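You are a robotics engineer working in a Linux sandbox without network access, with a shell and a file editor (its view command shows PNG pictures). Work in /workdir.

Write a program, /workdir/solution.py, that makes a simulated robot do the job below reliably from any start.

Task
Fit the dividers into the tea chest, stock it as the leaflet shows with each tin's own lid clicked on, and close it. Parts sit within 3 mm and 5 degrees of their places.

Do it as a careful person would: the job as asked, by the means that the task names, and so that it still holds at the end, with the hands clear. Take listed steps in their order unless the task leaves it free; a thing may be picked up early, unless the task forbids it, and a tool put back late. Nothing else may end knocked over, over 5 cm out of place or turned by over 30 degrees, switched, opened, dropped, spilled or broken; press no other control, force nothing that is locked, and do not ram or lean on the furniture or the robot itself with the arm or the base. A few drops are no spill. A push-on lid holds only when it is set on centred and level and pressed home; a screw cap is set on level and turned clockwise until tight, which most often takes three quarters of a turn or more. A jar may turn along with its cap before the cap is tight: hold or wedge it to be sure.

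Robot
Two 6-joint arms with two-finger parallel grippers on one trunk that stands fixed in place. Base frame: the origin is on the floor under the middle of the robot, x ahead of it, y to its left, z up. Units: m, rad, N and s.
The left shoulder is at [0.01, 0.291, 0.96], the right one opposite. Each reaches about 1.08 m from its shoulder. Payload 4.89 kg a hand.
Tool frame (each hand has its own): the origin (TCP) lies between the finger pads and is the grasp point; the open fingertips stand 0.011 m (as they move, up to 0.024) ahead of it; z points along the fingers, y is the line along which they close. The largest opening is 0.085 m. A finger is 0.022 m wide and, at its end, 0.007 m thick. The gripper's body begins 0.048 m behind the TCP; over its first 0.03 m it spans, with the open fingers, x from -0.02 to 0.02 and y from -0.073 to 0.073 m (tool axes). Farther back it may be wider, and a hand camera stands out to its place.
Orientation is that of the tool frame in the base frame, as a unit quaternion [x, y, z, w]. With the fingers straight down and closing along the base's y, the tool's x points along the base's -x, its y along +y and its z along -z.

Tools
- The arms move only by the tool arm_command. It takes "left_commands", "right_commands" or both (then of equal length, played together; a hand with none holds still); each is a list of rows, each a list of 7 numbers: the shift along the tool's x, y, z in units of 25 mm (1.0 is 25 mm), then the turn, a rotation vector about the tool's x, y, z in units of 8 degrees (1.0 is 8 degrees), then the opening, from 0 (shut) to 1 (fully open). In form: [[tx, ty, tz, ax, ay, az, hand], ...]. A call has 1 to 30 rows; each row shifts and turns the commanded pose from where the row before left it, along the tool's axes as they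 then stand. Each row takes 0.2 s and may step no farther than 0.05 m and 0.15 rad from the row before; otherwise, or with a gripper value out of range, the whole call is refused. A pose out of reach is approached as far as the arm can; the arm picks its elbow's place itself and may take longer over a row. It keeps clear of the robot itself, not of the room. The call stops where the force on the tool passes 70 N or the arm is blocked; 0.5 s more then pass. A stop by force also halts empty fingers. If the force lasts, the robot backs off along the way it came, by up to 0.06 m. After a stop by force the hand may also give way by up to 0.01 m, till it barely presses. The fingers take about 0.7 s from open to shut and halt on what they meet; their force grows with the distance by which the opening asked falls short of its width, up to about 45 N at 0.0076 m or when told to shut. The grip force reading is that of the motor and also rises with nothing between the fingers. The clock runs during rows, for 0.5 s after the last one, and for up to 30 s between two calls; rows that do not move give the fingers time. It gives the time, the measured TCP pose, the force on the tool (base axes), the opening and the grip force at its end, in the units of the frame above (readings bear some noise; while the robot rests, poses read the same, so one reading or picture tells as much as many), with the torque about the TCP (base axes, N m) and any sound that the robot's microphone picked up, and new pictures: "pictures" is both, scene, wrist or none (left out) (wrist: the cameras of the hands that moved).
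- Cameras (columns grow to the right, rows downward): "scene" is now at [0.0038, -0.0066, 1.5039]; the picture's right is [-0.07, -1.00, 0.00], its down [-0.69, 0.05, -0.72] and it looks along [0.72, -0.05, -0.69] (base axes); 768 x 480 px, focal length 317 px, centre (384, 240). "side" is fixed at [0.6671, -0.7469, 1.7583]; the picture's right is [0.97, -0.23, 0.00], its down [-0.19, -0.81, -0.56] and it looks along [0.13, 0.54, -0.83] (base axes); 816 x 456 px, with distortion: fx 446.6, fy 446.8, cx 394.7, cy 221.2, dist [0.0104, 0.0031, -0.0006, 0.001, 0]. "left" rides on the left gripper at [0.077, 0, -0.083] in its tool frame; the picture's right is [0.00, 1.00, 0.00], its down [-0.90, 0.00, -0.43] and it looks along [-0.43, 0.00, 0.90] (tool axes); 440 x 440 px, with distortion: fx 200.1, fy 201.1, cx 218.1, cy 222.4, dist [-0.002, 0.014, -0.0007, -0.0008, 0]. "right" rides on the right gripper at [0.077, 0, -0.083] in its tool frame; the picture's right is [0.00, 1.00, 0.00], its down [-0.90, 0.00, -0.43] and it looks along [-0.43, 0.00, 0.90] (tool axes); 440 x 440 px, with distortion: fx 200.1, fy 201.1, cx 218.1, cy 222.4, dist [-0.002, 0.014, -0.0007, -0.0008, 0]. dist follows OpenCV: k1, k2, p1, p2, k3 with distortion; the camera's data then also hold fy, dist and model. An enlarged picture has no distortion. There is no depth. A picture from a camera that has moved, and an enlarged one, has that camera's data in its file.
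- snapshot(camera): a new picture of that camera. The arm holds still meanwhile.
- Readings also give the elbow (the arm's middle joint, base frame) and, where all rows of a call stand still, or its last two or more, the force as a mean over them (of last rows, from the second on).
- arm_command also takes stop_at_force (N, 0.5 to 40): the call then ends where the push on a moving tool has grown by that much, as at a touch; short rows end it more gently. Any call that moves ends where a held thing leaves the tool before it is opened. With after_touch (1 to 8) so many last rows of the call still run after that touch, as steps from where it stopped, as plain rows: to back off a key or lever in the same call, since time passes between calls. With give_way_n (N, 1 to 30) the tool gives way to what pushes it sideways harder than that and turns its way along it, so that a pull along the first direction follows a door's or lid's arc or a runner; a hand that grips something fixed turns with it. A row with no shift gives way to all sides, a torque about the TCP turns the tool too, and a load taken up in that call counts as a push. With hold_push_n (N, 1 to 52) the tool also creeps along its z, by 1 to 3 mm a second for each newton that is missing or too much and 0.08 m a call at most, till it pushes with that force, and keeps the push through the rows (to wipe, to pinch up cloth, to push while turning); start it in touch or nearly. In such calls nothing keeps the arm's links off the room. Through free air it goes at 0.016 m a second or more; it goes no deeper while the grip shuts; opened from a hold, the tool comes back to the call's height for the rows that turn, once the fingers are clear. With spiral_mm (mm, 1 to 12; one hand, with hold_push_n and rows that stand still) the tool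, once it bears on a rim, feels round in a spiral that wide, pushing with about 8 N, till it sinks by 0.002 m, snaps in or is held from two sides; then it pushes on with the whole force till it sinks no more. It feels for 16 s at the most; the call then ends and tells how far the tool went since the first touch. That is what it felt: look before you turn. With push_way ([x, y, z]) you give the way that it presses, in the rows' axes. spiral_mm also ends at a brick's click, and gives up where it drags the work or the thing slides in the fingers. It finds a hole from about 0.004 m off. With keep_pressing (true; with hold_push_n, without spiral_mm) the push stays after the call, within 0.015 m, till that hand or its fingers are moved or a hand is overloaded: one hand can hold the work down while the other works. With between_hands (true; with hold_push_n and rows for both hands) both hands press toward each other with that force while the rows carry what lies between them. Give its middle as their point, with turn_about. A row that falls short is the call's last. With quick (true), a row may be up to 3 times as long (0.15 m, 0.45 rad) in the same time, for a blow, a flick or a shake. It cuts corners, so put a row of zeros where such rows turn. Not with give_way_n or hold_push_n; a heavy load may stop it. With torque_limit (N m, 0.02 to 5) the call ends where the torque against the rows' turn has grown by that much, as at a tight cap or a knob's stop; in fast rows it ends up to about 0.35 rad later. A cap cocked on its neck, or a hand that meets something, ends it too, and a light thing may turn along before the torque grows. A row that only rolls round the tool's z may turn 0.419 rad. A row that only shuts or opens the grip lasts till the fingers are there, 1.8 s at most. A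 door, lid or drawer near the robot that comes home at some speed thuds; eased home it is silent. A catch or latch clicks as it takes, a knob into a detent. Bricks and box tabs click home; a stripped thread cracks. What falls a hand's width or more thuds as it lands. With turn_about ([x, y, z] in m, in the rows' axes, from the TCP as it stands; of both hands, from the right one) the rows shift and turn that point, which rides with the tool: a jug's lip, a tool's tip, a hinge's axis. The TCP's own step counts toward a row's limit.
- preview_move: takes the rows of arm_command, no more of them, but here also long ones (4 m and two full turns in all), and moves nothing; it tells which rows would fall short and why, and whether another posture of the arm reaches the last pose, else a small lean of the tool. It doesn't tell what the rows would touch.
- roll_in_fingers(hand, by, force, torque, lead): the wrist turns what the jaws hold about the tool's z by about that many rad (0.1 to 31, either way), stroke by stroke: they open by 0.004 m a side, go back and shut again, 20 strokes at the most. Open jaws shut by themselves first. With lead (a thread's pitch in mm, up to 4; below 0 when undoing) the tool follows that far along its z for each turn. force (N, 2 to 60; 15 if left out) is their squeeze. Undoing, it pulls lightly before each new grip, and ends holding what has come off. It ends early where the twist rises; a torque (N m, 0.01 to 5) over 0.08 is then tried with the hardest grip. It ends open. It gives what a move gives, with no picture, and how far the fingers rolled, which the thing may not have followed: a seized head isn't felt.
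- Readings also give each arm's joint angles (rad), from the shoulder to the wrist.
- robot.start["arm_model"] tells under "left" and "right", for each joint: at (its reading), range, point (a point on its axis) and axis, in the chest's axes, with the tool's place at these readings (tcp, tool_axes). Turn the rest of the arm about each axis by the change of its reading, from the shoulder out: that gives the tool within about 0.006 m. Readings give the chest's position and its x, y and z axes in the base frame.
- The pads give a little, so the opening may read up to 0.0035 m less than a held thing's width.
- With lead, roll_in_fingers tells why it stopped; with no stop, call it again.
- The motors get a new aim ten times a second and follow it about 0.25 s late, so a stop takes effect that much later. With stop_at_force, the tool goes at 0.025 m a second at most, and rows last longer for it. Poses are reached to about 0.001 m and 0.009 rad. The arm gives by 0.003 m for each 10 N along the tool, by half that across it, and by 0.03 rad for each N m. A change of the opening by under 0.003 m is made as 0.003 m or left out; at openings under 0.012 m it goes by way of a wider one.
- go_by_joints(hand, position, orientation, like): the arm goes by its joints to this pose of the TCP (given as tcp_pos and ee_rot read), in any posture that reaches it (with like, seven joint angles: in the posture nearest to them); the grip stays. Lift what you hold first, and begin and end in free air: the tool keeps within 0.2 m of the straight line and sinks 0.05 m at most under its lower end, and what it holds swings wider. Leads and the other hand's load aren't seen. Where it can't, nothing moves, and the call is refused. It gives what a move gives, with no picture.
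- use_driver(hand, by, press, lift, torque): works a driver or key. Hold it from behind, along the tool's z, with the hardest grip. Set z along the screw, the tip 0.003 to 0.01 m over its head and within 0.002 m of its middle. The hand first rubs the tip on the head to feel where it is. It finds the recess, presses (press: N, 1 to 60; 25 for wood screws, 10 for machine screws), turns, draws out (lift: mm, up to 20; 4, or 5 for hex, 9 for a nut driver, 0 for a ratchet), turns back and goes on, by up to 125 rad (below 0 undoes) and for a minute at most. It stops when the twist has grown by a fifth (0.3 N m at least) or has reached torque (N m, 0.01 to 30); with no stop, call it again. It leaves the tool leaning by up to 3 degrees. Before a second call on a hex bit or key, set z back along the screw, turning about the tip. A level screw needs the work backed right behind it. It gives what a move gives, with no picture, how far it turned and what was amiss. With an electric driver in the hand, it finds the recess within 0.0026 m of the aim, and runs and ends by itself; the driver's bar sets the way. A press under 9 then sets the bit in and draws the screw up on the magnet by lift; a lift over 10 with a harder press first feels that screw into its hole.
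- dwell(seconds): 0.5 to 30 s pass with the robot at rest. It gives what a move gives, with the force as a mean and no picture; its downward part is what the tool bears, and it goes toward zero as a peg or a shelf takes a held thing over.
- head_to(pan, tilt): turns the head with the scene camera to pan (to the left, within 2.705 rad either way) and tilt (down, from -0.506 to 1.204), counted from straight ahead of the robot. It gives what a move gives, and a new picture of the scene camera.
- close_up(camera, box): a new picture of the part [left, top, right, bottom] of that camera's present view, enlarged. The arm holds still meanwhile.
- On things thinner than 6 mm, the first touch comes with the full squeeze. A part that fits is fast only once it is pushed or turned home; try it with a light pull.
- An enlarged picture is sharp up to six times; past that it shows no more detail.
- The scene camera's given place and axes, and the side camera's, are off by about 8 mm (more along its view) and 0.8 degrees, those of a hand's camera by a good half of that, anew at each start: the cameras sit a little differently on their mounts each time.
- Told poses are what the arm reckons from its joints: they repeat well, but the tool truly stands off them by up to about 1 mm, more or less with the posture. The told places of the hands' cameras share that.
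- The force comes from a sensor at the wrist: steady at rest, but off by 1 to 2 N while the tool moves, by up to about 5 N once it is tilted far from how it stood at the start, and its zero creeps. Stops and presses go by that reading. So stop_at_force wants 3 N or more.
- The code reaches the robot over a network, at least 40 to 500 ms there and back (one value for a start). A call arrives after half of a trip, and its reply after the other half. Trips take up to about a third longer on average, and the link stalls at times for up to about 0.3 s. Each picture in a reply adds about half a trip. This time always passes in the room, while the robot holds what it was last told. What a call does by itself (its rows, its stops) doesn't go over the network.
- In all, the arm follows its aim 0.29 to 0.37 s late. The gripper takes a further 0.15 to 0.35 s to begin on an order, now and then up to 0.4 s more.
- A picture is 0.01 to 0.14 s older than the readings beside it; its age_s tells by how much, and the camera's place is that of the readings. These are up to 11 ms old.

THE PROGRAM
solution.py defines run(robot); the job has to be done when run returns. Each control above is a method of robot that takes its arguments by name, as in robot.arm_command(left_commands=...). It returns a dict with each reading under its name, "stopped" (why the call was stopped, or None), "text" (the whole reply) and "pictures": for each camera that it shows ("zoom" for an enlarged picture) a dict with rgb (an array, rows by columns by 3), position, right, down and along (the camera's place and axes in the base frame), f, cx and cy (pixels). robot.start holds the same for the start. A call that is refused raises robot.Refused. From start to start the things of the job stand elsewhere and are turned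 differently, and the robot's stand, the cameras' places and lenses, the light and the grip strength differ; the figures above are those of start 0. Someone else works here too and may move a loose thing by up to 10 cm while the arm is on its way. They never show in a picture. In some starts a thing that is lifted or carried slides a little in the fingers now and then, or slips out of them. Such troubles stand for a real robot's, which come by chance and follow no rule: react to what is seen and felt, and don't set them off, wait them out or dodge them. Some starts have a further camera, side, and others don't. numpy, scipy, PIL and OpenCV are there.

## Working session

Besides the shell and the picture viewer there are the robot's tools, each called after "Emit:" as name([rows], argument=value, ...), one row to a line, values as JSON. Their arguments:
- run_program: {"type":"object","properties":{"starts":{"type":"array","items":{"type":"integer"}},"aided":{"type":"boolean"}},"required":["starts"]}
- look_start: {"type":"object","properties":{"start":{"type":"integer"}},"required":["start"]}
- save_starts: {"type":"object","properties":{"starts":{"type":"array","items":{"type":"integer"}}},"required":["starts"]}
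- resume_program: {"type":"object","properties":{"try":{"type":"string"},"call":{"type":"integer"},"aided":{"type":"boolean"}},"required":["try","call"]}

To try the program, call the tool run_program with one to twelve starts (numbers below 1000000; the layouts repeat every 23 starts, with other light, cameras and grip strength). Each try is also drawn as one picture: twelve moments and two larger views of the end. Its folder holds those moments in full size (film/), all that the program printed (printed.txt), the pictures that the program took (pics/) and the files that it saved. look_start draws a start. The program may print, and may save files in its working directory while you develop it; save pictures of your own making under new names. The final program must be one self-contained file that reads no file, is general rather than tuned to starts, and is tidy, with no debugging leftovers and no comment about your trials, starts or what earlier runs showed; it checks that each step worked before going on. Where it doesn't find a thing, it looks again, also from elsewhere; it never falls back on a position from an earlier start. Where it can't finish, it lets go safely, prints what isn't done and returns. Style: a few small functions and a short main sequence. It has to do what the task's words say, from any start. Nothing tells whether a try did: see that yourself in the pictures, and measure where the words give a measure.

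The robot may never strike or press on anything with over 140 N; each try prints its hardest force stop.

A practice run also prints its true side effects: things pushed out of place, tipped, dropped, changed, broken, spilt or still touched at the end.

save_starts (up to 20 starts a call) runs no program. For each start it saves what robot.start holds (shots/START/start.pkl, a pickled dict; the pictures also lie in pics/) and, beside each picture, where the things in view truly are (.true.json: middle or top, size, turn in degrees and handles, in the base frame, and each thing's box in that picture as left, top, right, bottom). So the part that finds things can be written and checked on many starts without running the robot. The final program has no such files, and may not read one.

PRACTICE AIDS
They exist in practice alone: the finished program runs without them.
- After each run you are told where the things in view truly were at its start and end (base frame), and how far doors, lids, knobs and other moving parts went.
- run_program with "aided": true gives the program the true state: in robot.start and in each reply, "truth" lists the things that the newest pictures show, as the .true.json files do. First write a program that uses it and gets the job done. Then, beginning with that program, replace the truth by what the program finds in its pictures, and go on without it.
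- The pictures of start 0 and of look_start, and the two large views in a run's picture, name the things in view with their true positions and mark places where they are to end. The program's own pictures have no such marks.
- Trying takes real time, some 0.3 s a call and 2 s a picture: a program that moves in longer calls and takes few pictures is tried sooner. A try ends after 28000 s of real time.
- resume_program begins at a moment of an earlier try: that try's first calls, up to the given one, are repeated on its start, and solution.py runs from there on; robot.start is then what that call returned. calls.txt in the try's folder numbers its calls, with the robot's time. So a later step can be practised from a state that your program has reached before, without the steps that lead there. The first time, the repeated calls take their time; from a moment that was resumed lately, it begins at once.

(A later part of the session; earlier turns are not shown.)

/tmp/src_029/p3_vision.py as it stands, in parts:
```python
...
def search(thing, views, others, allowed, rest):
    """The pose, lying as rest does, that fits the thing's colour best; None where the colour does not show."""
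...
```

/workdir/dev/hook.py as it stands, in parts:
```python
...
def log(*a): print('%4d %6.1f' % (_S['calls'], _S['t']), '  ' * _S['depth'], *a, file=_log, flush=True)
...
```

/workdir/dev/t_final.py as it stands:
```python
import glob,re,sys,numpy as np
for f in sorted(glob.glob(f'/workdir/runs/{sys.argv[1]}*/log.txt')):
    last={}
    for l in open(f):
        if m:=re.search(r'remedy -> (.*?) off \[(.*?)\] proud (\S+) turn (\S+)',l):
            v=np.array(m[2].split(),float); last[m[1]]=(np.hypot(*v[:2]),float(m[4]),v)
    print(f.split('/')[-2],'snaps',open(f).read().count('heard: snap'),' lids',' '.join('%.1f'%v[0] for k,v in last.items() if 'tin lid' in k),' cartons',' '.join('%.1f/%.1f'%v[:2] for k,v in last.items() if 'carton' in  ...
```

Emit:
run_program(starts=[114,115,116,117,118,119,120,121,122,123,136,137])

```text
start 114: the program ran to its end; ended at 1362 s after 541 calls; force stops 0; side effects: none; picture: runs/032_start114/film.png
truly, at the start (base frame, m): tea chest middle [0.819, 0.072, 0.777], turned -179.0 degrees; long divider middle [0.725, 0.339, 0.768], turned -102.0 degrees; short divider middle [0.626, 0.361, 0.768], turned -102.0 degrees; short divider middle [0.659, 0.354, 0.768], turned -102.0 degrees; short divider middle [0.692, 0.346, 0.768], turned -102.0 degrees; red tea tin middle [0.642, -0.004, 0.768], turned 70.0 degrees; green tea tin middle [0.932, -0.043, 0.768], turned 100.0 degrees; blue tea tin middle [0.722, -0.149, 0.768], turned 74.0 degrees; yellow tea tin middle [1.08, -0.239, 0.768], turned 1.0 degrees; teal tea bag carton middle [0.643, -0.115, 0.77], turned 26.0 degrees; white tea bag carton middle [0.813, -0.304, 0.77], turned -167.0 degrees; purple tea bag carton middle [0.618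, -0.405, 0.77], turned 87.0 degrees; orange tea bag carton middle [0.652, -0.287, 0.77], turned 143.0 degrees; tea chest lid middle [0.914, 0.435, 0.757], turned 74.0 degrees; red tin lid middle [0.811, -0.204, 0.745], turned 81.0 degrees; green tin lid middle [0.818, 0.215, 0.745], turned -109.0 degrees
truly, at the end (base frame, m): tea chest middle [0.82, 0.074, 0.777], turned -179.0 degrees; long divider middle [0.82, 0.073, 0.77], turned -179.0 degrees; short divider middle [0.762, 0.072, 0.77], turned -89.0 degrees; short divider middle [0.82, 0.073, 0.77], turned -89.0 degrees; short divider middle [0.878, 0.075, 0.77], turned -89.0 degrees; red tea tin middle [0.849, 0.045, 0.776], turned 14.0 degrees; green tea tin middle [0.735, 0.041, 0.776], turned -76.0 degrees; blue tea tin middle [0.909, 0.047, 0.776], turned 34.0 degrees; yellow tea tin middle [0.793, 0.045, 0.776], turned -71.0 degrees; teal tea bag carton middle [0.791, 0.103, 0.778], turned 91.0 degrees; white tea bag carton middle [0.906, 0.105, 0.778], turned -179.0 degrees; purple tea bag carton middle [0.733, 0.1, 0.778], turned 91.0 degrees; orange tea bag carton middle [0.849, 0.104, 0.778], turned 91.0 degrees; tea chest lid middle [0.821, 0.074, 0.826], turned 1.0 degrees; red tin lid middle [0.849, 0.045, 0.802], turned 161.0 degrees; green tin lid middle [0.735, 0.041, 0.802], turned -103.0 degrees

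start 115: the program ran to its end; ended at 1372 s after 577 calls; force stops 0; side effects: none; picture: runs/032_start115/film.png
truly, at the start (base frame, m): tea chest middle [0.788, 0.068, 0.777], turned -10.0 degrees; long divider middle [0.78, 0.322, 0.768], turned -101.0 degrees; short divider middle [0.68, 0.342, 0.768], turned -101.0 degrees; short divider middle [0.714, 0.335, 0.768], turned -101.0 degrees; short divider middle [0.747, 0.328, 0.768], turned -101.0 degrees; red tea tin middle [0.986, 0.107, 0.768], turned 157.0 degrees; green tea tin middle [0.806, -0.31, 0.768], turned -64.0 degrees; blue tea tin middle [0.953, -0.534, 0.768], turned -168.0 degrees; yellow tea tin middle [0.706, -0.376, 0.768], turned -111.0 degrees; teal tea bag carton middle [0.795, -0.094, 0.77], turned 114.0 degrees; white tea bag carton middle [0.705, -0.206, 0.77], turned -81.0 degrees; purple tea bag carton middle [1.021, -0.332, 0.77], turned -22.0 degrees; orange tea bag carton middle [0.798, -0.53, 0.77], turned -147.0 degrees; tea chest lid middle [1.067, 0.325, 0.757], turned 134.0 degrees; red tin lid middle [1.104, -0.459, 0.745], turned -172.0 degrees; green tin lid middle [0.914, -0.094, 0.745], turned 131.0 degrees
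truly, at the end (base frame, m): tea chest middle [0.79, 0.071, 0.777], turned -10.0 degrees; long divider middle [0.79, 0.072, 0.77], turned 170.0 degrees; short divider middle [0.848, 0.061, 0.77], turned -100.0 degrees; short divider middle [0.79, 0.072, 0.77], turned -100.0 degrees; short divider middle [0.733, 0.082, 0.77], turned -101.0 degrees; red tea tin middle [0.768, 0.104, 0.776], turned -81.0 degrees; green tea tin middle [0.88, 0.084, 0.776], turned -21.0 degrees; blue tea tin middle [0.711, 0.115, 0.776], turned -44.0 degrees; yellow tea tin middle [0.825, 0.095, 0.776], turned -69.0 degrees; teal tea bag carton middle [0.812, 0.037, 0.778], turned 170.0 degrees; white tea bag carton middle [0.7, 0.058, 0.778], turned -98.0 degrees; purple tea bag carton middle [0.87, 0.026, 0.778], turned -9.0 degrees; orange tea bag carton middle [0.756, 0.049, 0.778], turned -100.0 degrees; tea chest lid middle [0.79, 0.07, 0.826], turned 170.0 degrees; red tin lid middle [0.768, 0.104, 0.802], turned -62.0 degrees; green tin lid middle [0.88, 0.084, 0.802], turned 149.0 degrees

start 116: the program ran to its end; ended at 1289 s after 555 calls; force stops 0; side effects: none; picture: runs/032_start116/film.png
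truly, at the start (base frame, m): tea chest middle [0.873, 0.135, 0.777], turned 78.0 degrees; long divider middle [0.75, 0.461, 0.768], turned -99.0 degrees; short divider middle [0.65, 0.478, 0.768], turned -99.0 degrees; short divider middle [0.683, 0.472, 0.768], turned -99.0 degrees; short divider middle [0.717, 0.467, 0.768], turned -99.0 degrees; red tea tin middle [0.714, 0.256, 0.768], turned -137.0 degrees; green tea tin middle [1.022, -0.104, 0.768], turned 112.0 degrees; blue tea tin middle [0.618, -0.144, 0.768], turned -84.0 degrees; yellow tea tin middle [0.744, -0.162, 0.768], turned 151.0 degrees; teal tea bag carton middle [0.707, -0.068, 0.77], turned -54.0 degrees; white tea bag carton middle [0.634, 0.122, 0.77], turned -61.0 degrees; purple tea bag carton middle [0.727, 0.02, 0.77], turned 109.0 degrees; orange tea bag carton middle [1.036, -0.227, 0.77], turned -73.0 degrees; tea chest lid middle [0.895, 0.439, 0.757], turned -88.0 degrees; red tin lid middle [0.778, -0.261, 0.745], turned 141.0 degrees; green tin lid middle [0.733, 0.177, 0.745], turned 93.0 degrees
truly, at the end (base frame, m): tea chest middle [0.875, 0.135, 0.777], turned 77.0 degrees; long divider middle [0.875, 0.135, 0.77], turned -103.0 degrees; short divider middle [0.887, 0.191, 0.77], turned 167.0 degrees; short divider middle [0.875, 0.135, 0.77], turned 167.0 degrees; short divider middle [0.863, 0.078, 0.77], turned 167.0 degrees; red tea tin middle [0.842, 0.113, 0.776], turned -112.0 degrees; green tea tin middle [0.867, 0.225, 0.776], turned -171.0 degrees; yellow tea tin middle [0.854, 0.169, 0.776], turned 163.0 degrees; teal tea bag carton middle [0.909, 0.158, 0.778], turned -103.0 degrees; white tea bag carton middle [0.886, 0.043, 0.778], turned -103.0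 degrees; purple tea bag carton middle [0.923, 0.213, 0.778], turned 77.0 degrees; orange tea bag carton middle [0.897, 0.1, 0.778], turned -103.0 degrees; tea chest lid middle [0.874, 0.135, 0.826], turned -103.0 degrees; red tin lid middle [0.842, 0.113, 0.802], turned 159.0 degrees; green tin lid middle [0.867, 0.225, 0.802], turned 40.0 degrees; blue tin lid middle [0.829, 0.057, 0.802], turned -149.0 degrees

start 117: the program ran to its end; ended at 1533 s after 646 calls; force stops 0; side effects: none; picture: runs/032_start117/film.png
truly, at the start (base frame, m): tea chest middle [0.736, 0.057, 0.777], turned 138.0 degrees; long divider middle [0.724, 0.38, 0.768], turned -90.0 degrees; short divider middle [0.622, 0.38, 0.768], turned -90.0 degrees; short divider middle [0.656, 0.38, 0.768], turned -90.0 degrees; short divider middle [0.69, 0.38, 0.768], turned -90.0 degrees; red tea tin middle [0.792, -0.286, 0.768], turned 88.0 degrees; green tea tin middle [0.968, -0.044, 0.768], turned -124.0 degrees; blue tea tin middle [0.868, -0.388, 0.768], turned 11.0 degrees; yellow tea tin middle [0.907, -0.149, 0.768], turned 168.0 degrees; teal tea bag carton middle [0.701, -0.311, 0.77], turned -61.0 degrees; white tea bag carton middle [0.645, -0.21, 0.77], turned -155.0 degrees; purple tea bag carton middle [0.769, -0.15, 0.77], turned -54.0 degrees; orange tea bag carton middle [0.71, -0.447, 0.77], turned -173.0 degrees; tea chest lid middle [0.874, 0.447, 0.757], turned -73.0 degrees; red tin lid middle [0.829, -0.474, 0.745], turned 58.0 degrees; green tin lid middle [0.96, 0.121, 0.745], turned -13.0 degrees
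truly, at the end (base frame, m): tea chest middle [0.737, 0.057, 0.777], turned 138.0 degrees; long divider middle [0.737, 0.057, 0.77], turned -42.0 degrees; short divider middle [0.694, 0.095, 0.77], turned -132.0 degrees; short divider middle [0.737, 0.057, 0.77], turned -132.0 degrees; short divider middle [0.78, 0.018, 0.77], turned -132.0 degrees; red tea tin middle [0.739, 0.016, 0.776], turned 109.0 degrees; green tea tin middle [0.655, 0.095, 0.776], turned 14.0 degrees; blue tea tin middle [0.782, -0.022, 0.776], turned -76.0 degrees; yellow tea tin middle [0.697, 0.054, 0.776], turned -113.0 degrees; teal tea bag carton middle [0.735, 0.098, 0.778], turned -42.0 degrees; white tea bag carton middle [0.82, 0.021, 0.778], turned -132.0 degrees; purple tea bag carton middle [0.692, 0.137, 0.778], turned -43.0 degrees; orange tea bag carton middle [0.777, 0.059, 0.778], turned -132.0 degrees; tea chest lid middle [0.736, 0.057, 0.826], turned -42.0 degrees; red tin lid middle [0.739, 0.016, 0.802], turned 138.0 degrees; green tin lid middle [0.655, 0.095, 0.802], turned 22.0 degrees

start 118: the program ran to its end; ended at 1250 s after 603 calls; force stops 0; side effects: none; picture: runs/032_start118/film.png
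truly, at the start (base frame, m): tea chest middle [0.741, 0.222, 0.777], turned 82.0 degrees; long divider middle [0.775, 0.537, 0.768], turned -90.0 degrees; short divider middle [0.673, 0.538, 0.768], turned -90.0 degrees; short divider middle [0.707, 0.537, 0.768], turned -90.0 degrees; short divider middle [0.741, 0.537, 0.768], turned -90.0 degrees; red tea tin middle [0.678, -0.019, 0.768], turned 33.0 degrees; green tea tin middle [0.9, -0.154, 0.768], turned -1.0 degrees; blue tea tin middle [0.659, -0.3, 0.768], turned 145.0 degrees; yellow tea tin middle [0.797, -0.213, 0.768], turned 102.0 degrees; teal tea bag carton middle [0.85, 0.027, 0.77], turned 169.0 degrees; white tea bag carton middle [0.609, -0.119, 0.77], turned 100.0 degrees; purple tea bag carton middle [0.819, -0.339, 0.77], turned 55.0 degrees; orange tea bag carton middle [0.767, -0.087, 0.77], turned 82.0 degrees; tea chest lid middle [0.983, 0.546, 0.757], turned 17.0 degrees; red tin lid middle [0.992, -0.265, 0.745], turned 76.0 degrees; green tin lid middle [0.891, 0.241, 0.745], turned 17.0 degrees
truly, at the end (base frame, m): tea chest middle [0.745, 0.223, 0.777], turned 82.0 degrees; long divider middle [0.745, 0.223, 0.77], turned -98.0 degrees; short divider middle [0.753, 0.28, 0.77], turned 172.0 degrees; short divider middle [0.745, 0.223, 0.77], turned 172.0 degrees; short divider middle [0.736, 0.165, 0.77], turned 172.0 degrees; red tea tin middle [0.714, 0.197, 0.776], turned 54.0 degrees; green tea tin middle [0.73, 0.312, 0.776], turned 160.0 degrees; blue tea tin middle [0.704, 0.141, 0.776], turned -178.0 degrees; yellow tea tin middle [0.721, 0.254, 0.776], turned 121.0 degrees; teal tea bag carton middle [0.777, 0.248, 0.778], turned 171.0 degrees; white tea bag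 carton middle [0.762, 0.134, 0.778], turned 80.0 degrees; purple tea bag carton middle [0.786, 0.306, 0.778], turned 81.0 degrees; orange tea bag carton middle [0.769, 0.19, 0.778], turned 82.0 degrees; tea chest lid middle [0.745, 0.222, 0.826], turned 82.0 degrees; red tin lid middle [0.714, 0.197, 0.802], turned 101.0 degrees; green tin lid middle [0.73, 0.312, 0.802], turned -39.0 degrees

start 119: the program ran to its end; ended at 1501 s after 523 calls; force stops 0; side effects: none; picture: runs/032_start119/film.png
truly, at the start (base frame, m): tea chest middle [0.854, 0.027, 0.777], turned -98.0 degrees; long divider middle [0.795, 0.342, 0.768], turned -91.0 degrees; short divider middle [0.693, 0.344, 0.768], turned -91.0 degrees; short divider middle [0.727, 0.344, 0.768], turned -91.0 degrees; short divider middle [0.761, 0.343, 0.768], turned -91.0 degrees; red tea tin middle [0.636, -0.367, 0.768], turned 73.0 degrees; green tea tin middle [0.806, -0.372, 0.768], turned 163.0 degrees; blue tea tin middle [0.878, -0.466, 0.768], turned 4.0 degrees; yellow tea tin middle [0.708, -0.452, 0.768], turned 24.0 degrees; teal tea bag carton middle [0.908, -0.186, 0.77], turned -67.0 degrees; white tea bag carton middle [1.025, -0.273, 0.77], turned -22.0 degrees; purple tea bag carton middle [0.72, -0.256, 0.77], turned -85.0 degrees; orange tea bag carton middle [0.731, -0.164, 0.77], turned 23.0 degrees; tea chest lid middle [0.959, 0.43, 0.757], turned 95.0 degrees; red tin lid middle [0.899, -0.268, 0.745], turned 114.0 degrees; green tin lid middle [0.688, 0.067, 0.745], turned 57.0 degrees
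truly, at the end (base frame, m): tea chest middle [0.852, 0.029, 0.777], turned -98.0 degrees; long divider middle [0.852, 0.029, 0.77], turned -98.0 degrees; short divider middle [0.845, -0.028, 0.77], turned 173.0 degrees; short divider middle [0.853, 0.029, 0.77], turned 173.0 degrees; short divider middle [0.861, 0.087, 0.77], turned 173.0 degrees; red tea tin middle [0.884, 0.052, 0.776], turned 95.0 degrees; green tea tin middle [0.869, -0.06, 0.776], turned 108.0 degrees; blue tea tin middle [0.892, 0.11, 0.776], turned 49.0 degrees; yellow tea tin middle [0.878, -0.004, 0.776], turned 57.0 degrees; teal tea bag carton middle [0.82, 0.005, 0.778], turned -97.0 degrees; white tea bag carton middle [0.835, 0.119, 0.778], turned -7.0 degrees; purple tea bag carton middle [0.811, -0.053, 0.778], turned -97.0 degrees; orange tea bag carton middle [0.828, 0.062, 0.778], turned -7.0 degrees; tea chest lid middle [0.851, 0.029, 0.826], turned 83.0 degrees; red tin lid middle [0.884, 0.052, 0.802], turned 78.0 degrees; green tin lid middle [0.869, -0.06, 0.802], turned -5.0 degrees

start 120: the program ran to its end; ended at 1278 s after 585 calls; force stops 0; side effects: none; picture: runs/032_start120/film.png
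truly, at the start (base frame, m): tea chest middle [0.803, 0.196, 0.777], turned -91.0 degrees; long divider middle [0.739, 0.469, 0.768], turned -101.0 degrees; short divider middle [0.638, 0.488, 0.768], turned -101.0 degrees; short divider middle [0.672, 0.482, 0.768], turned -101.0 degrees; short divider middle [0.705, 0.475, 0.768], turned -101.0 degrees; red tea tin middle [0.654, 0.293, 0.768], turned 131.0 degrees; green tea tin middle [0.786, 0.015, 0.768], turned -126.0 degrees; blue tea tin middle [0.77, -0.304, 0.768], turned -65.0 degrees; yellow tea tin middle [0.659, -0.287, 0.768], turned -106.0 degrees; teal tea bag carton middle [0.921, 0.091, 0.77], turned 25.0 degrees; white tea bag carton middle [0.717, -0.091, 0.77], turned 179.0 degrees; purple tea bag carton middle [0.955, -0.196, 0.77], turned 121.0 degrees; orange tea bag carton middle [0.627, -0.13, 0.77], turned 144.0 degrees; tea chest lid middle [0.909, 0.486, 0.757], turned -100.0 degrees; red tin lid middle [0.991, -0.287, 0.745], turned -143.0 degrees; green tin lid middle [0.93, -0.005, 0.745], turned -104.0 degrees
truly, at the end (base frame, m): tea chest middle [0.809, 0.194, 0.777], turned -91.0 degrees; long divider middle [0.809, 0.194, 0.77], turned 89.0 degrees; short divider middle [0.807, 0.136, 0.77], turned 179.0 degrees; short divider middle [0.808, 0.194, 0.77], turned 179.0 degrees; short divider middle [0.81, 0.252, 0.77], turned 180.0 degrees; red tea tin middle [0.837, 0.221, 0.776], turned 103.0 degrees; green tea tin middle [0.837, 0.107, 0.776], turned -168.0 degrees; blue tea tin middle [0.839, 0.279, 0.776], turned 19.0 degrees; yellow tea tin middle [0.837, 0.165, 0.776], turned -87.0 degrees; teal tea bag carton middle [0.78, 0.166, 0.778], turned 0.0 degrees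; white tea bag carton middle [0.781, 0.281, 0.778], turned 179.0 degrees; purple tea bag carton middle [0.778, 0.108, 0.778], turned 90.0 degrees; orange tea bag carton middle [0.782, 0.224, 0.778], turned 179.0 degrees; tea chest lid middle [0.808, 0.194, 0.826], turned -91.0 degrees; red tin lid middle [0.837, 0.221, 0.802], turned -77.0 degrees; green tin lid middle [0.837, 0.107, 0.802], turned -102.0 degrees

start 121: the program ran to its end; ended at 1696 s after 662 calls; force stops 0; side effects: none; picture: runs/032_start121/film.png
truly, at the start (base frame, m): tea chest middle [0.837, 0.113, 0.777], turned 148.0 degrees; long divider middle [0.793, 0.427, 0.768], turned -99.0 degrees; short divider middle [0.692, 0.443, 0.768], turned -99.0 degrees; short divider middle [0.726, 0.438, 0.768], turned -99.0 degrees; short divider middle [0.759, 0.432, 0.768], turned -99.0 degrees; red tea tin middle [0.627, -0.132, 0.768], turned -93.0 degrees; green tea tin middle [0.617, -0.25, 0.768], turned -133.0 degrees; blue tea tin middle [1.021, -0.185, 0.768], turned -31.0 degrees; yellow tea tin middle [0.75, -0.264, 0.768], turned 107.0 degrees; teal tea bag carton middle [1.036, -0.107, 0.77], turned -83.0 degrees; white tea bag carton middle [0.906, -0.303, 0.77], turned 35.0 degrees; purple tea bag carton middle [0.7, -0.064, 0.77], turned -8.0 degrees; orange tea bag carton middle [0.685, -0.41, 0.77], turned -117.0 degrees; tea chest lid middle [0.932, 0.448, 0.757], turned -76.0 degrees; red tin lid middle [0.945, -0.417, 0.745], turned -54.0 degrees; green tin lid middle [0.704, -0.158, 0.745], turned -68.0 degrees
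truly, at the end (base frame, m): tea chest middle [0.839, 0.114, 0.777], turned 147.0 degrees; long divider middle [0.84, 0.114, 0.77], turned 147.0 degrees; short divider middle [0.791, 0.146, 0.77], turned -123.0 degrees; short divider middle [0.839, 0.114, 0.77], turned -124.0 degrees; short divider middle [0.888, 0.083, 0.77], turned -124.0 degrees; red tea tin middle [0.849, 0.075, 0.776], turned -179.0 degrees; green tea tin middle [0.753, 0.137, 0.776], turned 1.0 degrees; blue tea tin middle [0.895, 0.043, 0.776], turned -22.0 degrees; yellow tea tin middle [0.801, 0.106, 0.776], turned 139.0 degrees; teal tea bag carton middle [0.83, 0.156, 0.778], turned -33.0 degrees; white tea bag carton middle [0.927, 0.09, 0.778], turned 57.0 degrees; purple tea bag carton middle [0.784, 0.186, 0.778], turned -34.0 degrees; orange tea bag carton middle [0.879, 0.124, 0.778], turned -34.0 degrees; tea chest lid middle [0.839, 0.115, 0.826], turned -33.0 degrees; red tin lid middle [0.849, 0.075, 0.802], turned 69.0 degrees; green tin lid middle [0.753, 0.137, 0.802], turned -26.0 degrees

start 122: the program ran to its end; ended at 1345 s after 559 calls; force stops 0; side effects: none; picture: runs/032_start122/film.png
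truly, at the start (base frame, m): tea chest middle [0.723, 0.16, 0.777], turned 10.0 degrees; long divider middle [0.73, 0.485, 0.768], turned -83.0 degrees; short divider middle [0.628, 0.473, 0.768], turned -83.0 degrees; short divider middle [0.662, 0.477, 0.768], turned -83.0 degrees; short divider middle [0.696, 0.481, 0.768], turned -83.0 degrees; red tea tin middle [0.951, -0.211, 0.768], turned 89.0 degrees; green tea tin middle [0.852, -0.042, 0.768], turned -128.0 degrees; blue tea tin middle [0.648, -0.227, 0.768], turned 149.0 degrees; yellow tea tin middle [0.795, -0.143, 0.768], turned -69.0 degrees; teal tea bag carton middle [0.726, 0.014, 0.77], turned 26.0 degrees; white tea bag carton middle [0.684, -0.069, 0.77], turned -60.0 degrees; purple tea bag carton middle [0.731, -0.303, 0.77], turned -8.0 degrees; orange tea bag carton middle [0.979, -0.093, 0.77], turned -35.0 degrees; tea chest lid middle [0.876, 0.444, 0.757], turned -91.0 degrees; red tin lid middle [0.964, -0.304, 0.745], turned 15.0 degrees; green tin lid middle [0.904, 0.253, 0.745], turned 80.0 degrees
truly, at the end (base frame, m): tea chest middle [0.724, 0.159, 0.777], turned 10.0 degrees; long divider middle [0.724, 0.158, 0.77], turned 10.0 degrees; short divider middle [0.781, 0.168, 0.77], turned -80.0 degrees; short divider middle [0.725, 0.159, 0.77], turned -80.0 degrees; short divider middle [0.667, 0.149, 0.77], turned -80.0 degrees; red tea tin middle [0.69, 0.182, 0.776], turned 43.0 degrees; green tea tin middle [0.804, 0.201, 0.776], turned -76.0 degrees; blue tea tin middle [0.635, 0.172, 0.776], turned 111.0 degrees; yellow tea tin middle [0.748, 0.191, 0.776], turned -8.0 degrees; teal tea bag carton middle [0.758, 0.135, 0.778], turned 100.0 degrees; white tea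 bag carton middle [0.645, 0.115, 0.778], turned -81.0 degrees; purple tea bag carton middle [0.814, 0.144, 0.778], turned 10.0 degrees; orange tea bag carton middle [0.701, 0.126, 0.778], turned 10.0 degrees; tea chest lid middle [0.725, 0.16, 0.826], turned -170.0 degrees; red tin lid middle [0.69, 0.182, 0.802], turned -40.0 degrees; green tin lid middle [0.804, 0.201, 0.802], turned 142.0 degrees

start 123: the program ran to its end; ended at 1588 s after 638 calls; force stops 0; side effects: none; picture: runs/032_start123/film.png
truly, at the start (base frame, m): tea chest middle [0.824, 0.111, 0.777], turned -93.0 degrees; long divider middle [0.723, 0.406, 0.768], turned -90.0 degrees; short divider middle [0.621, 0.405, 0.768], turned -90.0 degrees; short divider middle [0.655, 0.405, 0.768], turned -90.0 degrees; short divider middle [0.689, 0.406, 0.768], turned -90.0 degrees; red tea tin middle [0.955, -0.153, 0.768], turned -14.0 degrees; green tea tin middle [0.771, -0.382, 0.768], turned -112.0 degrees; blue tea tin middle [0.642, -0.163, 0.768], turned -112.0 degrees; yellow tea tin middle [0.674, -0.283, 0.768], turned -102.0 degrees; teal tea bag carton middle [0.684, 0.147, 0.77], turned 8.0 degrees; white tea bag carton middle [0.669, -0.405, 0.77], turned -133.0 degrees; purple tea bag carton middle [0.953, -0.243, 0.77], turned -13.0 degrees; orange tea bag carton middle [0.852, -0.157, 0.77], turned -67.0 degrees; tea chest lid middle [0.887, 0.431, 0.757], turned -178.0 degrees; red tin lid middle [0.768, -0.181, 0.745], turned 70.0 degrees; green tin lid middle [0.7, 0.004, 0.745], turned 73.0 degrees
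truly, at the end (base frame, m): tea chest middle [0.851, 0.015, 0.777], turned -93.0 degrees; long divider middle [0.851, 0.015, 0.77], turned -93.0 degrees; short divider middle [0.847, -0.043, 0.77], turned 177.0 degrees; short divider middle [0.851, 0.015, 0.77], turned -3.0 degrees; short divider middle [0.854, 0.073, 0.77], turned 177.0 degrees; red tea tin middle [0.881, 0.043, 0.776], turned -1.0 degrees; green tea tin middle [0.875, -0.072, 0.776], turned -170.0 degrees; blue tea tin middle [0.884, 0.099, 0.776], turned -63.0 degrees; yellow tea tin middle [0.878, -0.015, 0.776], turned -70.0 degrees; teal tea bag carton middle [0.822, -0.012, 0.778], turned -2.0 degrees; white tea bag carton middle [0.826, 0.104, 0.778], turned -94.0 degrees; purple tea bag carton middle [0.818, -0.07, 0.778], turned -3.0 degrees; orange tea bag carton middle [0.824, 0.046, 0.778], turned -3.0 degrees; tea chest lid middle [0.851, 0.015, 0.826], turned 87.0 degrees; red tin lid middle [0.881, 0.043, 0.802], turned 87.0 degrees; green tin lid middle [0.875, -0.072, 0.802], turned 21.0 degrees

start 136: the program ran to its end; ended at 1523 s after 628 calls; force stops 0; side effects: none; picture: runs/032_start136/film.png
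truly, at the start (base frame, m): tea chest middle [0.833, 0.077, 0.777], turned -98.0 degrees; long divider middle [0.762, 0.453, 0.768], turned -59.0 degrees; short divider middle [0.674, 0.401, 0.768], turned -59.0 degrees; short divider middle [0.703, 0.418, 0.768], turned -59.0 degrees; short divider middle [0.732, 0.436, 0.768], turned -59.0 degrees; red tea tin middle [0.969, 0.119, 0.768], turned 96.0 degrees; green tea tin middle [0.789, -0.114, 0.768], turned 18.0 degrees; blue tea tin middle [0.675, -0.09, 0.768], turned 24.0 degrees; yellow tea tin middle [0.619, -0.188, 0.768], turned -106.0 degrees; teal tea bag carton middle [0.687, 0.216, 0.77], turned 88.0 degrees; white tea bag carton middle [0.628, -0.29, 0.77], turned -93.0 degrees; purple tea bag carton middle [0.771, -0.44, 0.77], turned 62.0 degrees; orange tea bag carton middle [0.792, -0.237, 0.77], turned 12.0 degrees; tea chest lid middle [0.992, 0.432, 0.757], turned 108.0 degrees; red tin lid middle [0.706, -0.325, 0.745], turned 6.0 degrees; green tin lid middle [0.875, -0.16, 0.745], turned -72.0 degrees
truly, at the end (base frame, m): tea chest middle [0.835, 0.073, 0.777], turned -97.0 degrees; long divider middle [0.835, 0.073, 0.77], turned -97.0 degrees; short divider middle [0.827, 0.016, 0.77], turned -7.0 degrees; short divider middle [0.835, 0.073, 0.77], turned -6.0 degrees; short divider middle [0.842, 0.131, 0.77], turned -6.0 degrees; red tea tin middle [0.866, 0.097, 0.776], turned 125.0 degrees; green tea tin middle [0.853, -0.015, 0.776], turned -25.0 degrees; blue tea tin middle [0.873, 0.154, 0.776], turned 67.0 degrees; yellow tea tin middle [0.86, 0.041, 0.776], turned -71.0 degrees; teal tea bag carton middle [0.804, 0.047, 0.778], turned 85.0 degrees; white tea bag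 carton middle [0.814, 0.162, 0.778], turned -96.0 degrees; purple tea bag carton middle [0.797, -0.011, 0.778], turned 83.0 degrees; orange tea bag carton middle [0.809, 0.104, 0.778], turned -6.0 degrees; tea chest lid middle [0.834, 0.072, 0.826], turned 83.0 degrees; red tin lid middle [0.866, 0.097, 0.802], turned 23.0 degrees; green tin lid middle [0.853, -0.015, 0.802], turned -126.0 degrees

start 137: the program ran to its end; ended at 1557 s after 654 calls; force stops 0; side effects: none; picture: runs/032_start137/film.png
truly, at the start (base frame, m): tea chest middle [0.819, 0.072, 0.777], turned -179.0 degrees; long divider middle [0.725, 0.339, 0.768], turned -102.0 degrees; short divider middle [0.626, 0.361, 0.768], turned -102.0 degrees; short divider middle [0.659, 0.354, 0.768], turned -102.0 degrees; short divider middle [0.692, 0.346, 0.768], turned -102.0 degrees; red tea tin middle [0.642, -0.004, 0.768], turned 70.0 degrees; green tea tin middle [0.932, -0.043, 0.768], turned 100.0 degrees; blue tea tin middle [0.722, -0.149, 0.768], turned 74.0 degrees; yellow tea tin middle [1.08, -0.239, 0.768], turned 1.0 degrees; teal tea bag carton middle [0.643, -0.115, 0.77], turned 26.0 degrees; white tea bag carton middle [0.813, -0.304, 0.77], turned -167.0 degrees; purple tea bag carton middle [0.618, -0.405, 0.77], turned 87.0 degrees; orange tea bag carton middle [0.652, -0.287, 0.77], turned 143.0 degrees; tea chest lid middle [0.914, 0.435, 0.757], turned 74.0 degrees; red tin lid middle [0.811, -0.204, 0.745], turned 81.0 degrees; green tin lid middle [0.818, 0.215, 0.745], turned -109.0 degrees
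truly, at the end (base frame, m): tea chest middle [0.821, 0.076, 0.777], turned -178.0 degrees; long divider middle [0.821, 0.076, 0.77], turned -178.0 degrees; short divider middle [0.763, 0.074, 0.77], turned -87.0 degrees; short divider middle [0.821, 0.075, 0.77], turned -88.0 degrees; short divider middle [0.88, 0.078, 0.77], turned -88.0 degrees; red tea tin middle [0.852, 0.048, 0.776], turned -47.0 degrees; green tea tin middle [0.736, 0.045, 0.776], turned -9.0 degrees; blue tea tin middle [0.91, 0.05, 0.776], turned 38.0 degrees; yellow tea tin middle [0.794, 0.048, 0.776], turned -69.0 degrees; teal tea bag carton middle [0.793, 0.104, 0.778], turned 94.0 degrees; white tea bag carton middle [0.907, 0.107, 0.778], turned -176.0 degrees; purple tea bag carton middle [0.734, 0.102, 0.778], turned 95.0 degrees; orange tea bag carton middle [0.848, 0.105, 0.778], turned 94.0 degrees; tea chest lid middle [0.82, 0.076, 0.826], turned 2.0 degrees; red tin lid middle [0.852, 0.048, 0.802], turned 169.0 degrees; green tin lid middle [0.736, 0.045, 0.802], turned 158.0 degrees
```

```bash
cd /workdir; for s in 114 115 116 117 118 119 120 121 122 123 136 137; do echo "== $s"; dev/ev 032_start$s | cut -c1-110 | grep -v 'remedy' | awk 'NR<=24'; done; python3 dev/t_final.py 032
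```

```text
== 114
541 END
== 115
229 hover TROUBLE the yellow tea tin slipped out
229 find_again yellow tea tin
239 seek -> [816.9 32.5 37.6 y-14.5 t0.6]
577 END
== 116
169 take TROUBLE the green tea tin is not where it was
169 find_again green tea tin
185 seek -> [948.7 -141.0 27.9 y29.5 t0.0]
555 END
== 117
44 hover TROUBLE the long divider slipped out
44 find_again long divider
54 seek -> [726.0 379.1 27.4 y-90.0 t6.1]
646 END
== 118
603 END
== 119
523 END
== 120
44 hover TROUBLE the long divider slipped out
44 find_again long divider
54 seek -> [740.0 467.5 28.0 y79.4 t6.2]
63 hover TROUBLE the long divider slipped out
63 find_again long divider
73 seek -> [751.1 466.3 19.1 y-102.2 t88.0]
82 hand_over left
105 seek -> [843.0 -153.0 22.0 y-59.9 t0.0]
585 END
== 121
162 take TROUBLE the fingers met something on their way to the green tea tin
162 find_again green tea tin
172 seek -> [617.6 -250.3 27.9 y99.0 t0.0]
416 hover TROUBLE the orange carton slipped out
416 find_again orange carton
426 seek -> [802.5 -90.1 29.8 y-157.5 t0.0]
507 hover TROUBLE the purple carton slipped out
507 find_again purple carton
517 seek -> [697.8 -47.1 29.8 y67.2 t0.0]
636 seek -> [845.2 110.1 89.1 y146.1 t1.2]
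662 END
== 122
559 END
== 123
32 solve_mounts -> None n 13
98 hover TROUBLE the short divider 1 slipped out
98 find_again short divider 1
114 seek -> [769.4 261.3 22.0 y-132.1 t0.0]
198 hover TROUBLE the blue tea tin slipped out
198 find_again blue tea tin
208 seek -> [642.1 -164.2 27.9 y47.4 t0.0]
289 hover TROUBLE the yellow tea tin slipped out
289 find_again yellow tea tin
299 seek -> [701.1 -280.9 27.9 y13.7 t0.0]
638 END
== 136
628 END
== 137
654 END
032_start114 snaps 4  lids 0.4 2.1 1.0 1.1  cartons 1.1/1.2 0.9/1.1 1.1/0.6 1.6/0.7  cover 0.7/0.7
032_start115 snaps 4  lids 1.0 1.2 1.0 0.6  cartons 1.4/1.4 1.2/1.0 1.3/2.0 0.8/1.7  cover 0.6/0.3
032_start116 snaps 4  lids 1.8 1.2 1.7 1.3  cartons 0.0/0.1 1.8/0.4 1.8/0.2 0.5/0.2  cover 1.3/0.2
032_start117 snaps 4  lids 0.8 2.0 0.6 1.5  cartons 1.0/0.9 0.4/0.8 1.1/0.6 0.2/0.8  cover 1.6/0.6
032_start118 snaps 4  lids 0.2 2.1 1.8 1.4  cartons 0.7/0.8 0.8/1.0 1.2/2.1 0.4/1.9  cover 0.9/0.3
032_start119 snaps 4  lids 1.2 1.2 2.0 0.6  cartons 1.1/1.1 0.6/0.7 0.3/0.5 0.9/1.1  cover 1.3/0.2
032_start120 snaps 4  lids 2.0 0.4 1.8 0.2  cartons 2.0/0.7 0.9/0.8 1.1/1.0 0.4/0.9  cover 1.2/0.5
032_start121 snaps 4  lids 1.6 1.9 1.8 1.6  cartons 1.3/0.9 1.5/0.5 1.5/0.5 1.6/0.9  cover 2.1/0.8
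032_start122 snaps 4  lids 1.2 1.7 0.4 1.7  cartons 1.2/0.2 0.7/0.6 1.9/0.8 1.3/0.9  cover 1.3/0.2
032_start123 snaps 4  lids 1.5 1.6 0.5 0.8  cartons 0.8/0.8 1.6/1.2 0.4/2.0 0.8/1.2  cover 0.8/0.4
032_start136 snaps 4  lids 2.1 1.9 1.4 0.4  cartons 0.9/0.8 1.4/2.1 1.9/1.4 1.3/0.4  cover 1.2/0.2
032_start137 snaps 4  lids 0.3 1.2 0.7 2.1  cartons 1.6/1.9 1.2/2.2 1.7/1.8 1.2/2.9  cover 1.2/0.8
```

```bash
cd /workdir && cat > /tmp/m.py <<'E'
import numpy as np
# chest x y yaw | shorts x3 | red green blue yellow | teal white purple orange
D={114:"820 74 762 72 878 75 849 45 735 41 909 47 793 45 791 103 906 105 733 100 849 104",
115:"790 71 848 61 733 82 768 104 880 84 711 115 825 95 812 37 700 58 870 26 756 49",
116:"875 135 887 191 863 78 842 113 867 225 829 57 854 169 909 158 886 43 923 213 897 100",
117:"737 57 694 95 780 18 739 16 655 95 782 -22 697 54 735 98 820 21 692 137 777 59",
118:"745 223 753 280 736 165 714 197 730 312 704 141 721 254 777 248 762 134 786 306 769 190",
119:"852 29 845 -28 861 87 884 52 869 -60 892 110 878 -4 820 5 835 119 811 -53 828 62",
120:"809 194 807 136 810 252 837 221 837 107 839 279 837 165 780 166 781 281 778 108 782 224",
121:"839 114 791 146 888 83 849 75 753 137 895 43 801 106 830 156 927 90 784 186 879 124",
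122:"724 159 781 168 667 149 690 182 804 201 635 172 748 191 758 135 645 115 814 144 701 126",
123:"851 15 847 -43 854 73 881 43 875 -72 884 99 878 -15 822 -12 826 104 818 -70 824 46",
136:"835 73 827 16 842 131 866 97 853 -15 873 154 860 41 804 47 814 162 797 -11 809 104",
137:"821 76 763 74 880 78 852 48 736 45 910 50 794 48 793 104 907 107 734 102 848 105"}
Y={114:-179,115:-10,116:77,117:138,118:82,119:-97.7,120:-91,121:147,122:10,123:-93,136:-97,137:-178}
S=np.array([(-29,29),(87,29),(-87,29),(29,29),(29,-29),(-87,-29),(87,-29),(-29,-29)])
A=[]
for k,v in D.items():
    p=np.array(v.split(),float).reshape(-1,2); c=(2*p[0]+p[1]+p[2])/4; a=np.radians(Y[k]); R=np.array([[np.cos(a),-np.sin(a)],[np.sin(a),np.cos(a)]])
    o=(p[3:]-c)@R-S; A.append(o); print(k,' '.join('%4.1f'%x for x in np.hypot(*o.T)))
A=np.array(A); print(A.mean(0).round(1).T, A.std(0).round(1).T)
E
python3 /tmp/m.py; for s in 114 120 121 136; do grep -h 'remedy -> .* tin lid' runs/032_start$s/log.txt | tail -4 | cut -c1-120; done
```

```text
114  0.6  2.7  1.7  1.7  0.9  0.9  1.3  0.9
115  1.5  1.2  1.4  1.2  1.9  0.5  1.8  1.4
116  1.8  1.2  1.9  0.9  1.7  2.4  0.2  0.3
117  0.3  2.6  1.0  1.1  0.3  1.4  0.5  1.0
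118  2.3  2.1  0.4  1.8  0.8  1.6  1.2  0.4
119  2.4  1.0  1.8  0.9  0.6  0.5  1.1  0.4
120  1.9  0.9  1.5  0.6  0.9  0.6  0.5  1.8
121  1.5  2.5  1.5  1.9  1.8  1.6  1.9  1.3
122  0.5  1.6  1.7  1.4  0.5  1.6  1.5  1.0
123  0.6  1.4  1.4  0.5  1.8  0.7  0.8  0.9
136  1.8  1.6  2.4  0.1  1.9  2.8  2.2  1.6
137  0.8  1.2  0.8  2.1  1.7  1.0  0.7  1.6
[[ 0.4 -1.   0.9 -0.5 -0.1  0.6 -0.2  0.2]
 [-0.8 -0.6 -0.4 -0.6  0.2 -0.4 -0.2  0.4]] [[1.  0.5 1.  0.8 1.  0.7 0.8 0.8]
 [0.7 1.2 0.6 0.8 0.9 1.1 1.  0.7]]
 511 1300.5    remedy -> blue tin lid off [-0.3 -0.3 -0.2] proud 0.1 turn 0.8 ok 
 511 1300.5    remedy -> green tin lid off [-1.5  1.4 -0.3] proud 0.4 turn 1.5 ok 
 511 1300.5    remedy -> red tin lid off [ 1.  -0.3 -0.2] proud 0.3 turn 1.2 ok 
 511 1300.5    remedy -> yellow tin lid off [-0.7 -0.8 -0.2] proud 0.3 turn 1.3 ok 
 555 1230.7    remedy -> blue tin lid off [ 2.  -0.2 -0.5] proud -0.3 turn 0.4 ok 
 555 1230.7    remedy -> green tin lid off [-0.4  0.2 -0.6] proud -0.4 turn 0.2 ok 
 555 1230.7    remedy -> red tin lid off [ 1.4 -1.1 -0.6] proud -0.5 turn 0.3 ok 
 555 1230.7    remedy -> yellow tin lid off [ 0.1 -0.2 -0.6] proud -0.5 turn 0.2 ok 
 544 1455.2    remedy -> blue tin lid off [1.5 0.6 0.4] proud 0.8 turn 0.8 ok 
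 544 1455.2    remedy -> green tin lid off [-1.7 -0.8 -0.7] proud 0.2 turn 2.2 ok 
 544 1455.2    remedy -> red tin lid off [-0.8 -1.6 -0.8] proud -0.4 turn 0.9 ok 
 544 1455.2    remedy -> yellow tin lid off [-1.  -1.3 -1. ] proud -0.7 turn 0.7 ok 
 581 1420.7    remedy -> red tin lid off [ 2.4 -0.5 -0.9] proud -0.6 turn 0.7 PUSH 
 587 1434.8      remedy -> red tin lid off [ 2.6 -0.2 -0.8] proud -0.5 turn 0.9 PUSH 
 598 1462.1      remedy -> red tin lid off [ 1.4 -0.2 -0.8] proud -0.6 turn 0.6 ok 
 598 1462.1    remedy -> yellow tin lid off [-0.1 -0.4 -0.8] proud -0.6 turn 0.5 ok 
```

```bash
cd /workdir && cat > /tmp/m.py <<'E'
import glob,re,numpy as np
R={'lid':[],'carton':[]}
for f in sorted(glob.glob('/workdir/runs/0[23][2789]_*/log.txt')):
    if '/022' in f: continue
    last=None; pressed=False
    for l in open(f):
        if m:=re.search(r'remedy -> (.*?) off \[(.*?)\] proud (\S+) turn (\S+) (\S+)',l):
            v=np.array(m[2].split(),float); cur=(m[1],np.hypot(*v[:2]),float(m[3]),float(m[4]),m[5])
            if last and pressed and last[0]==cur[0] and last[4]=='PUSH' and last[2]<2.2 and ('tin lid' in cur[0] or 'carton' in cur[0]): R['lid' if 'lid' in cur[0] else 'carton'].append((last[1],cur[1],last[3],cur[3]))
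            last=cur; pressed=False
        if re.search(r'\bpress\b',l): pressed=True
for k,v in R.items():
    v=np.array(v); print(k,len(v),'after:',np.sort(v[:,1]).round(1),'turn after',np.sort(v[:,3]).round(1)[-8:])
E
python3 /tmp/m.py; W=150 dev/lg 032_start121 150 163 'zzz' | tail -12;  W=150 dev/lg 032_start121 565 662 'see .[0-9]+, [0-9]+, [0-9]+.|tea chest \[' | tail -62
```

```text
lid 41 after: [0.2 0.3 0.3 0.3 0.4 0.4 0.4 0.4 0.6 0.6 0.6 0.6 0.7 0.7 0.8 0.8 0.8 0.8
 0.8 0.9 1.  1.  1.  1.  1.  1.  1.1 1.2 1.2 1.2 1.2 1.2 1.2 1.2 1.2 1.4
 1.4 1.4 1.5 1.8 1.9] turn after [1.3 1.3 1.4 1.5 1.7 1.8 1.9 2.4]
carton 15 after: [0.2 0.3 0.4 0.5 0.6 0.7 0.8 0.9 0.9 0.9 0.9 1.1 1.2 1.4 1.4] turn after [0.9 1.  1.2 1.2 1.6 1.7 2.1 3.2]
155 fit green tea tin cpu 108 pics 70
155 survey 
157 survey -> []
157 take green tea tin[610.8 -253.5 27.9 y-53.8]
157 best -> left cost 2.8 t0 open 62 F
160 see [69] green tea tin [617.5 -250.8 27.9 y-62.7] moved 7.2 8.8 fill 0.64 edges 0.88 
160 best -> left cost 1.8 t0 open 62 F
162 STOP r9 touchn [-0.7, -0.8, 2.0] [0.5, -0.3, 0.2]
162 feel -> short 10.9 err [ 0.2 -0.6 10.9] 0.35 F [-0.7, -0.8, 2.0] twist -0.09
162 take TROUBLE the fingers met something on their way to the green tea tin
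162 find_again green tea tin cpu 119 pics 72
162 free_hands 
571 see [227, 231] tea chest lid [846.8 108.7 88.7 y-33.7 t1.3] moved 2.4 1.3 fill 0.73 edges 0.78 
571 remedy -> tea chest lid off [-8.1 0.4 1.7] proud 5.1 turn 1.5 PUSH 
571 press tea chest lid at [107. -49. -3.] force 5 drag [-6.5 4.8 -0. ] 0.0
574 STOP r9 touchn [0.6, -1.9, 2.2] [0.4, 0.7, 2.0]
574 feel -> short 1.3 err [-0.4 0.1 1.3] 0.19 F [0.6, -1.9, 2.2] twist -0.20
586 see [235, 239] tea chest lid [845.4 110.1 88.8 y-33.9 t1.3] moved 1.1 0.4 fill 0.74 edges 0.78 
586 remedy -> tea chest lid off [-5.5 -0. 0.8] proud 5.0 turn 1.9 PUSH 
586 press tea chest lid at [107. 49. -3.] force 5 drag [-4.6 3. -0. ] 0.0
589 STOP r10 touch [0.1, -2.5, 2.5] [0.3, 0.6, 1.9]
589 feel -> short 1.7 err [-0.4 1.1 1.3] 0.24 F [0.1, -2.5, 2.5] twist -0.26
599 see [243, 245] tea chest lid [845.3 110.0 88.7 y-33.9 t1.3] moved 1.7 0.5 fill 0.74 edges 0.80 
599 remedy -> tea chest lid off [-5.4 0. 0.3] proud 4.0 turn 1.7 PUSH 
599 press tea chest lid at [107. 49. -3.] force 5 drag [-4.5 3. -0. ] 0.0
602 STOP r10 touch [0.1, -2.4, 2.4] [0.6, 0.8, 1.2]
602 feel -> short 2.2 err [0.3 0.5 2.1] 0.18 F [0.1, -2.4, 2.4] twist -0.23
612 see [249, 251] tea chest lid [845.2 110.0 88.7 y-33.8 t1.3] moved 1.9 0.3 fill 0.76 edges 0.80 
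612 remedy -> tea chest lid off [-5.6 0.2 0.9] proud 4.9 turn 1.8 PUSH 
612 press tea chest lid at [107. 49. -3.] force 5 drag [-4.6 3.3 -0. ] 0.0
615 STOP r10 touch [0.1, -2.1, 2.3] [0.5, 0.6, 1.8]
615 feel -> short 1.2 err [0.3 0.3 1.2] 0.34 F [0.1, -2.1, 2.3] twist -0.24
625 see [255, 257] tea chest lid [845.0 110.2 88.9 y-33.8 t1.3] moved 1.7 0.4 fill 0.73 edges 0.77 
625 remedy -> tea chest lid off [-4.2 0.1 -0.5] proud 4.4 turn 2.2 PUSH 
625 press tea chest lid at [107. -49. -3.] force 5 drag [-3.4 2.4 0. ] 0.0
628 STOP r9 touchn [0.1, -2.1, 2.1] [0.8, 0.8, 1.5]
628 feel -> short 2.1 err [-0.1 0.4 2. ] 0.29 F [0.1, -2.1, 2.1] twist -0.18
630 seek tea chest lid(array([842.9, 112. , 86.5]),)
636 seek -> [845.2 110.1 89.1 y146.1 t1.2]
636 take tea chest lid[845.2 110.1 89.1 y146.1 t1.2]
636 best -> left cost 2.2 t1 open 40 F
639 see [261] tea chest lid [845.4 109.9 89.1 y146.1 t1.2] moved 0.2 0.0 fill 0.70 edges 0.75 
639 best -> left cost 1.1 t1 open 40 F
641 feel -> short 0.2 err [-0.1 -0. 0.2] 0.32 F [-0.1, -0.9, 1.2] twist -0.13
642 take -> opening 23.6 force 38.7 grip [0.1 -0.0 27.3 y-60.0 t180.0]
642 set_down tea chest lid
642 onward -> tool [839.5 114.4 114.3 y86.4] drop 0.0 F
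647 see [265] tea chest lid [839.6 114.3 107.9 y-33.4 t0.3] moved 0.1 0.0 fill 0.73 edges 0.71 
647 grip change [-0.1 -0.4 0.6] turn 0.4 slid 1.3
647 onward -> tool [839.1 114.1 115.0 y86.3 t0.4] drop 0.0 F
648 hover -> F [0.5, -0.9, -1.2] twist -0.17
649 feel -> short 1.3 err [-0.6 0.1 1.1] 0.39 F [0.8, -0.9, 0.8] twist -0.05
659 see [269, 271] tea chest lid [838.7 114.6 85.9 y-33.7 t0.2] moved 1.4 0.2 fill 0.75 edges 0.80 
659 remedy -> tea chest lid off [ 2.1 0.1 -1.6] proud 0.3 turn 0.8 ok 
659 free_hands 
662 END cpu 304 pics 274
```

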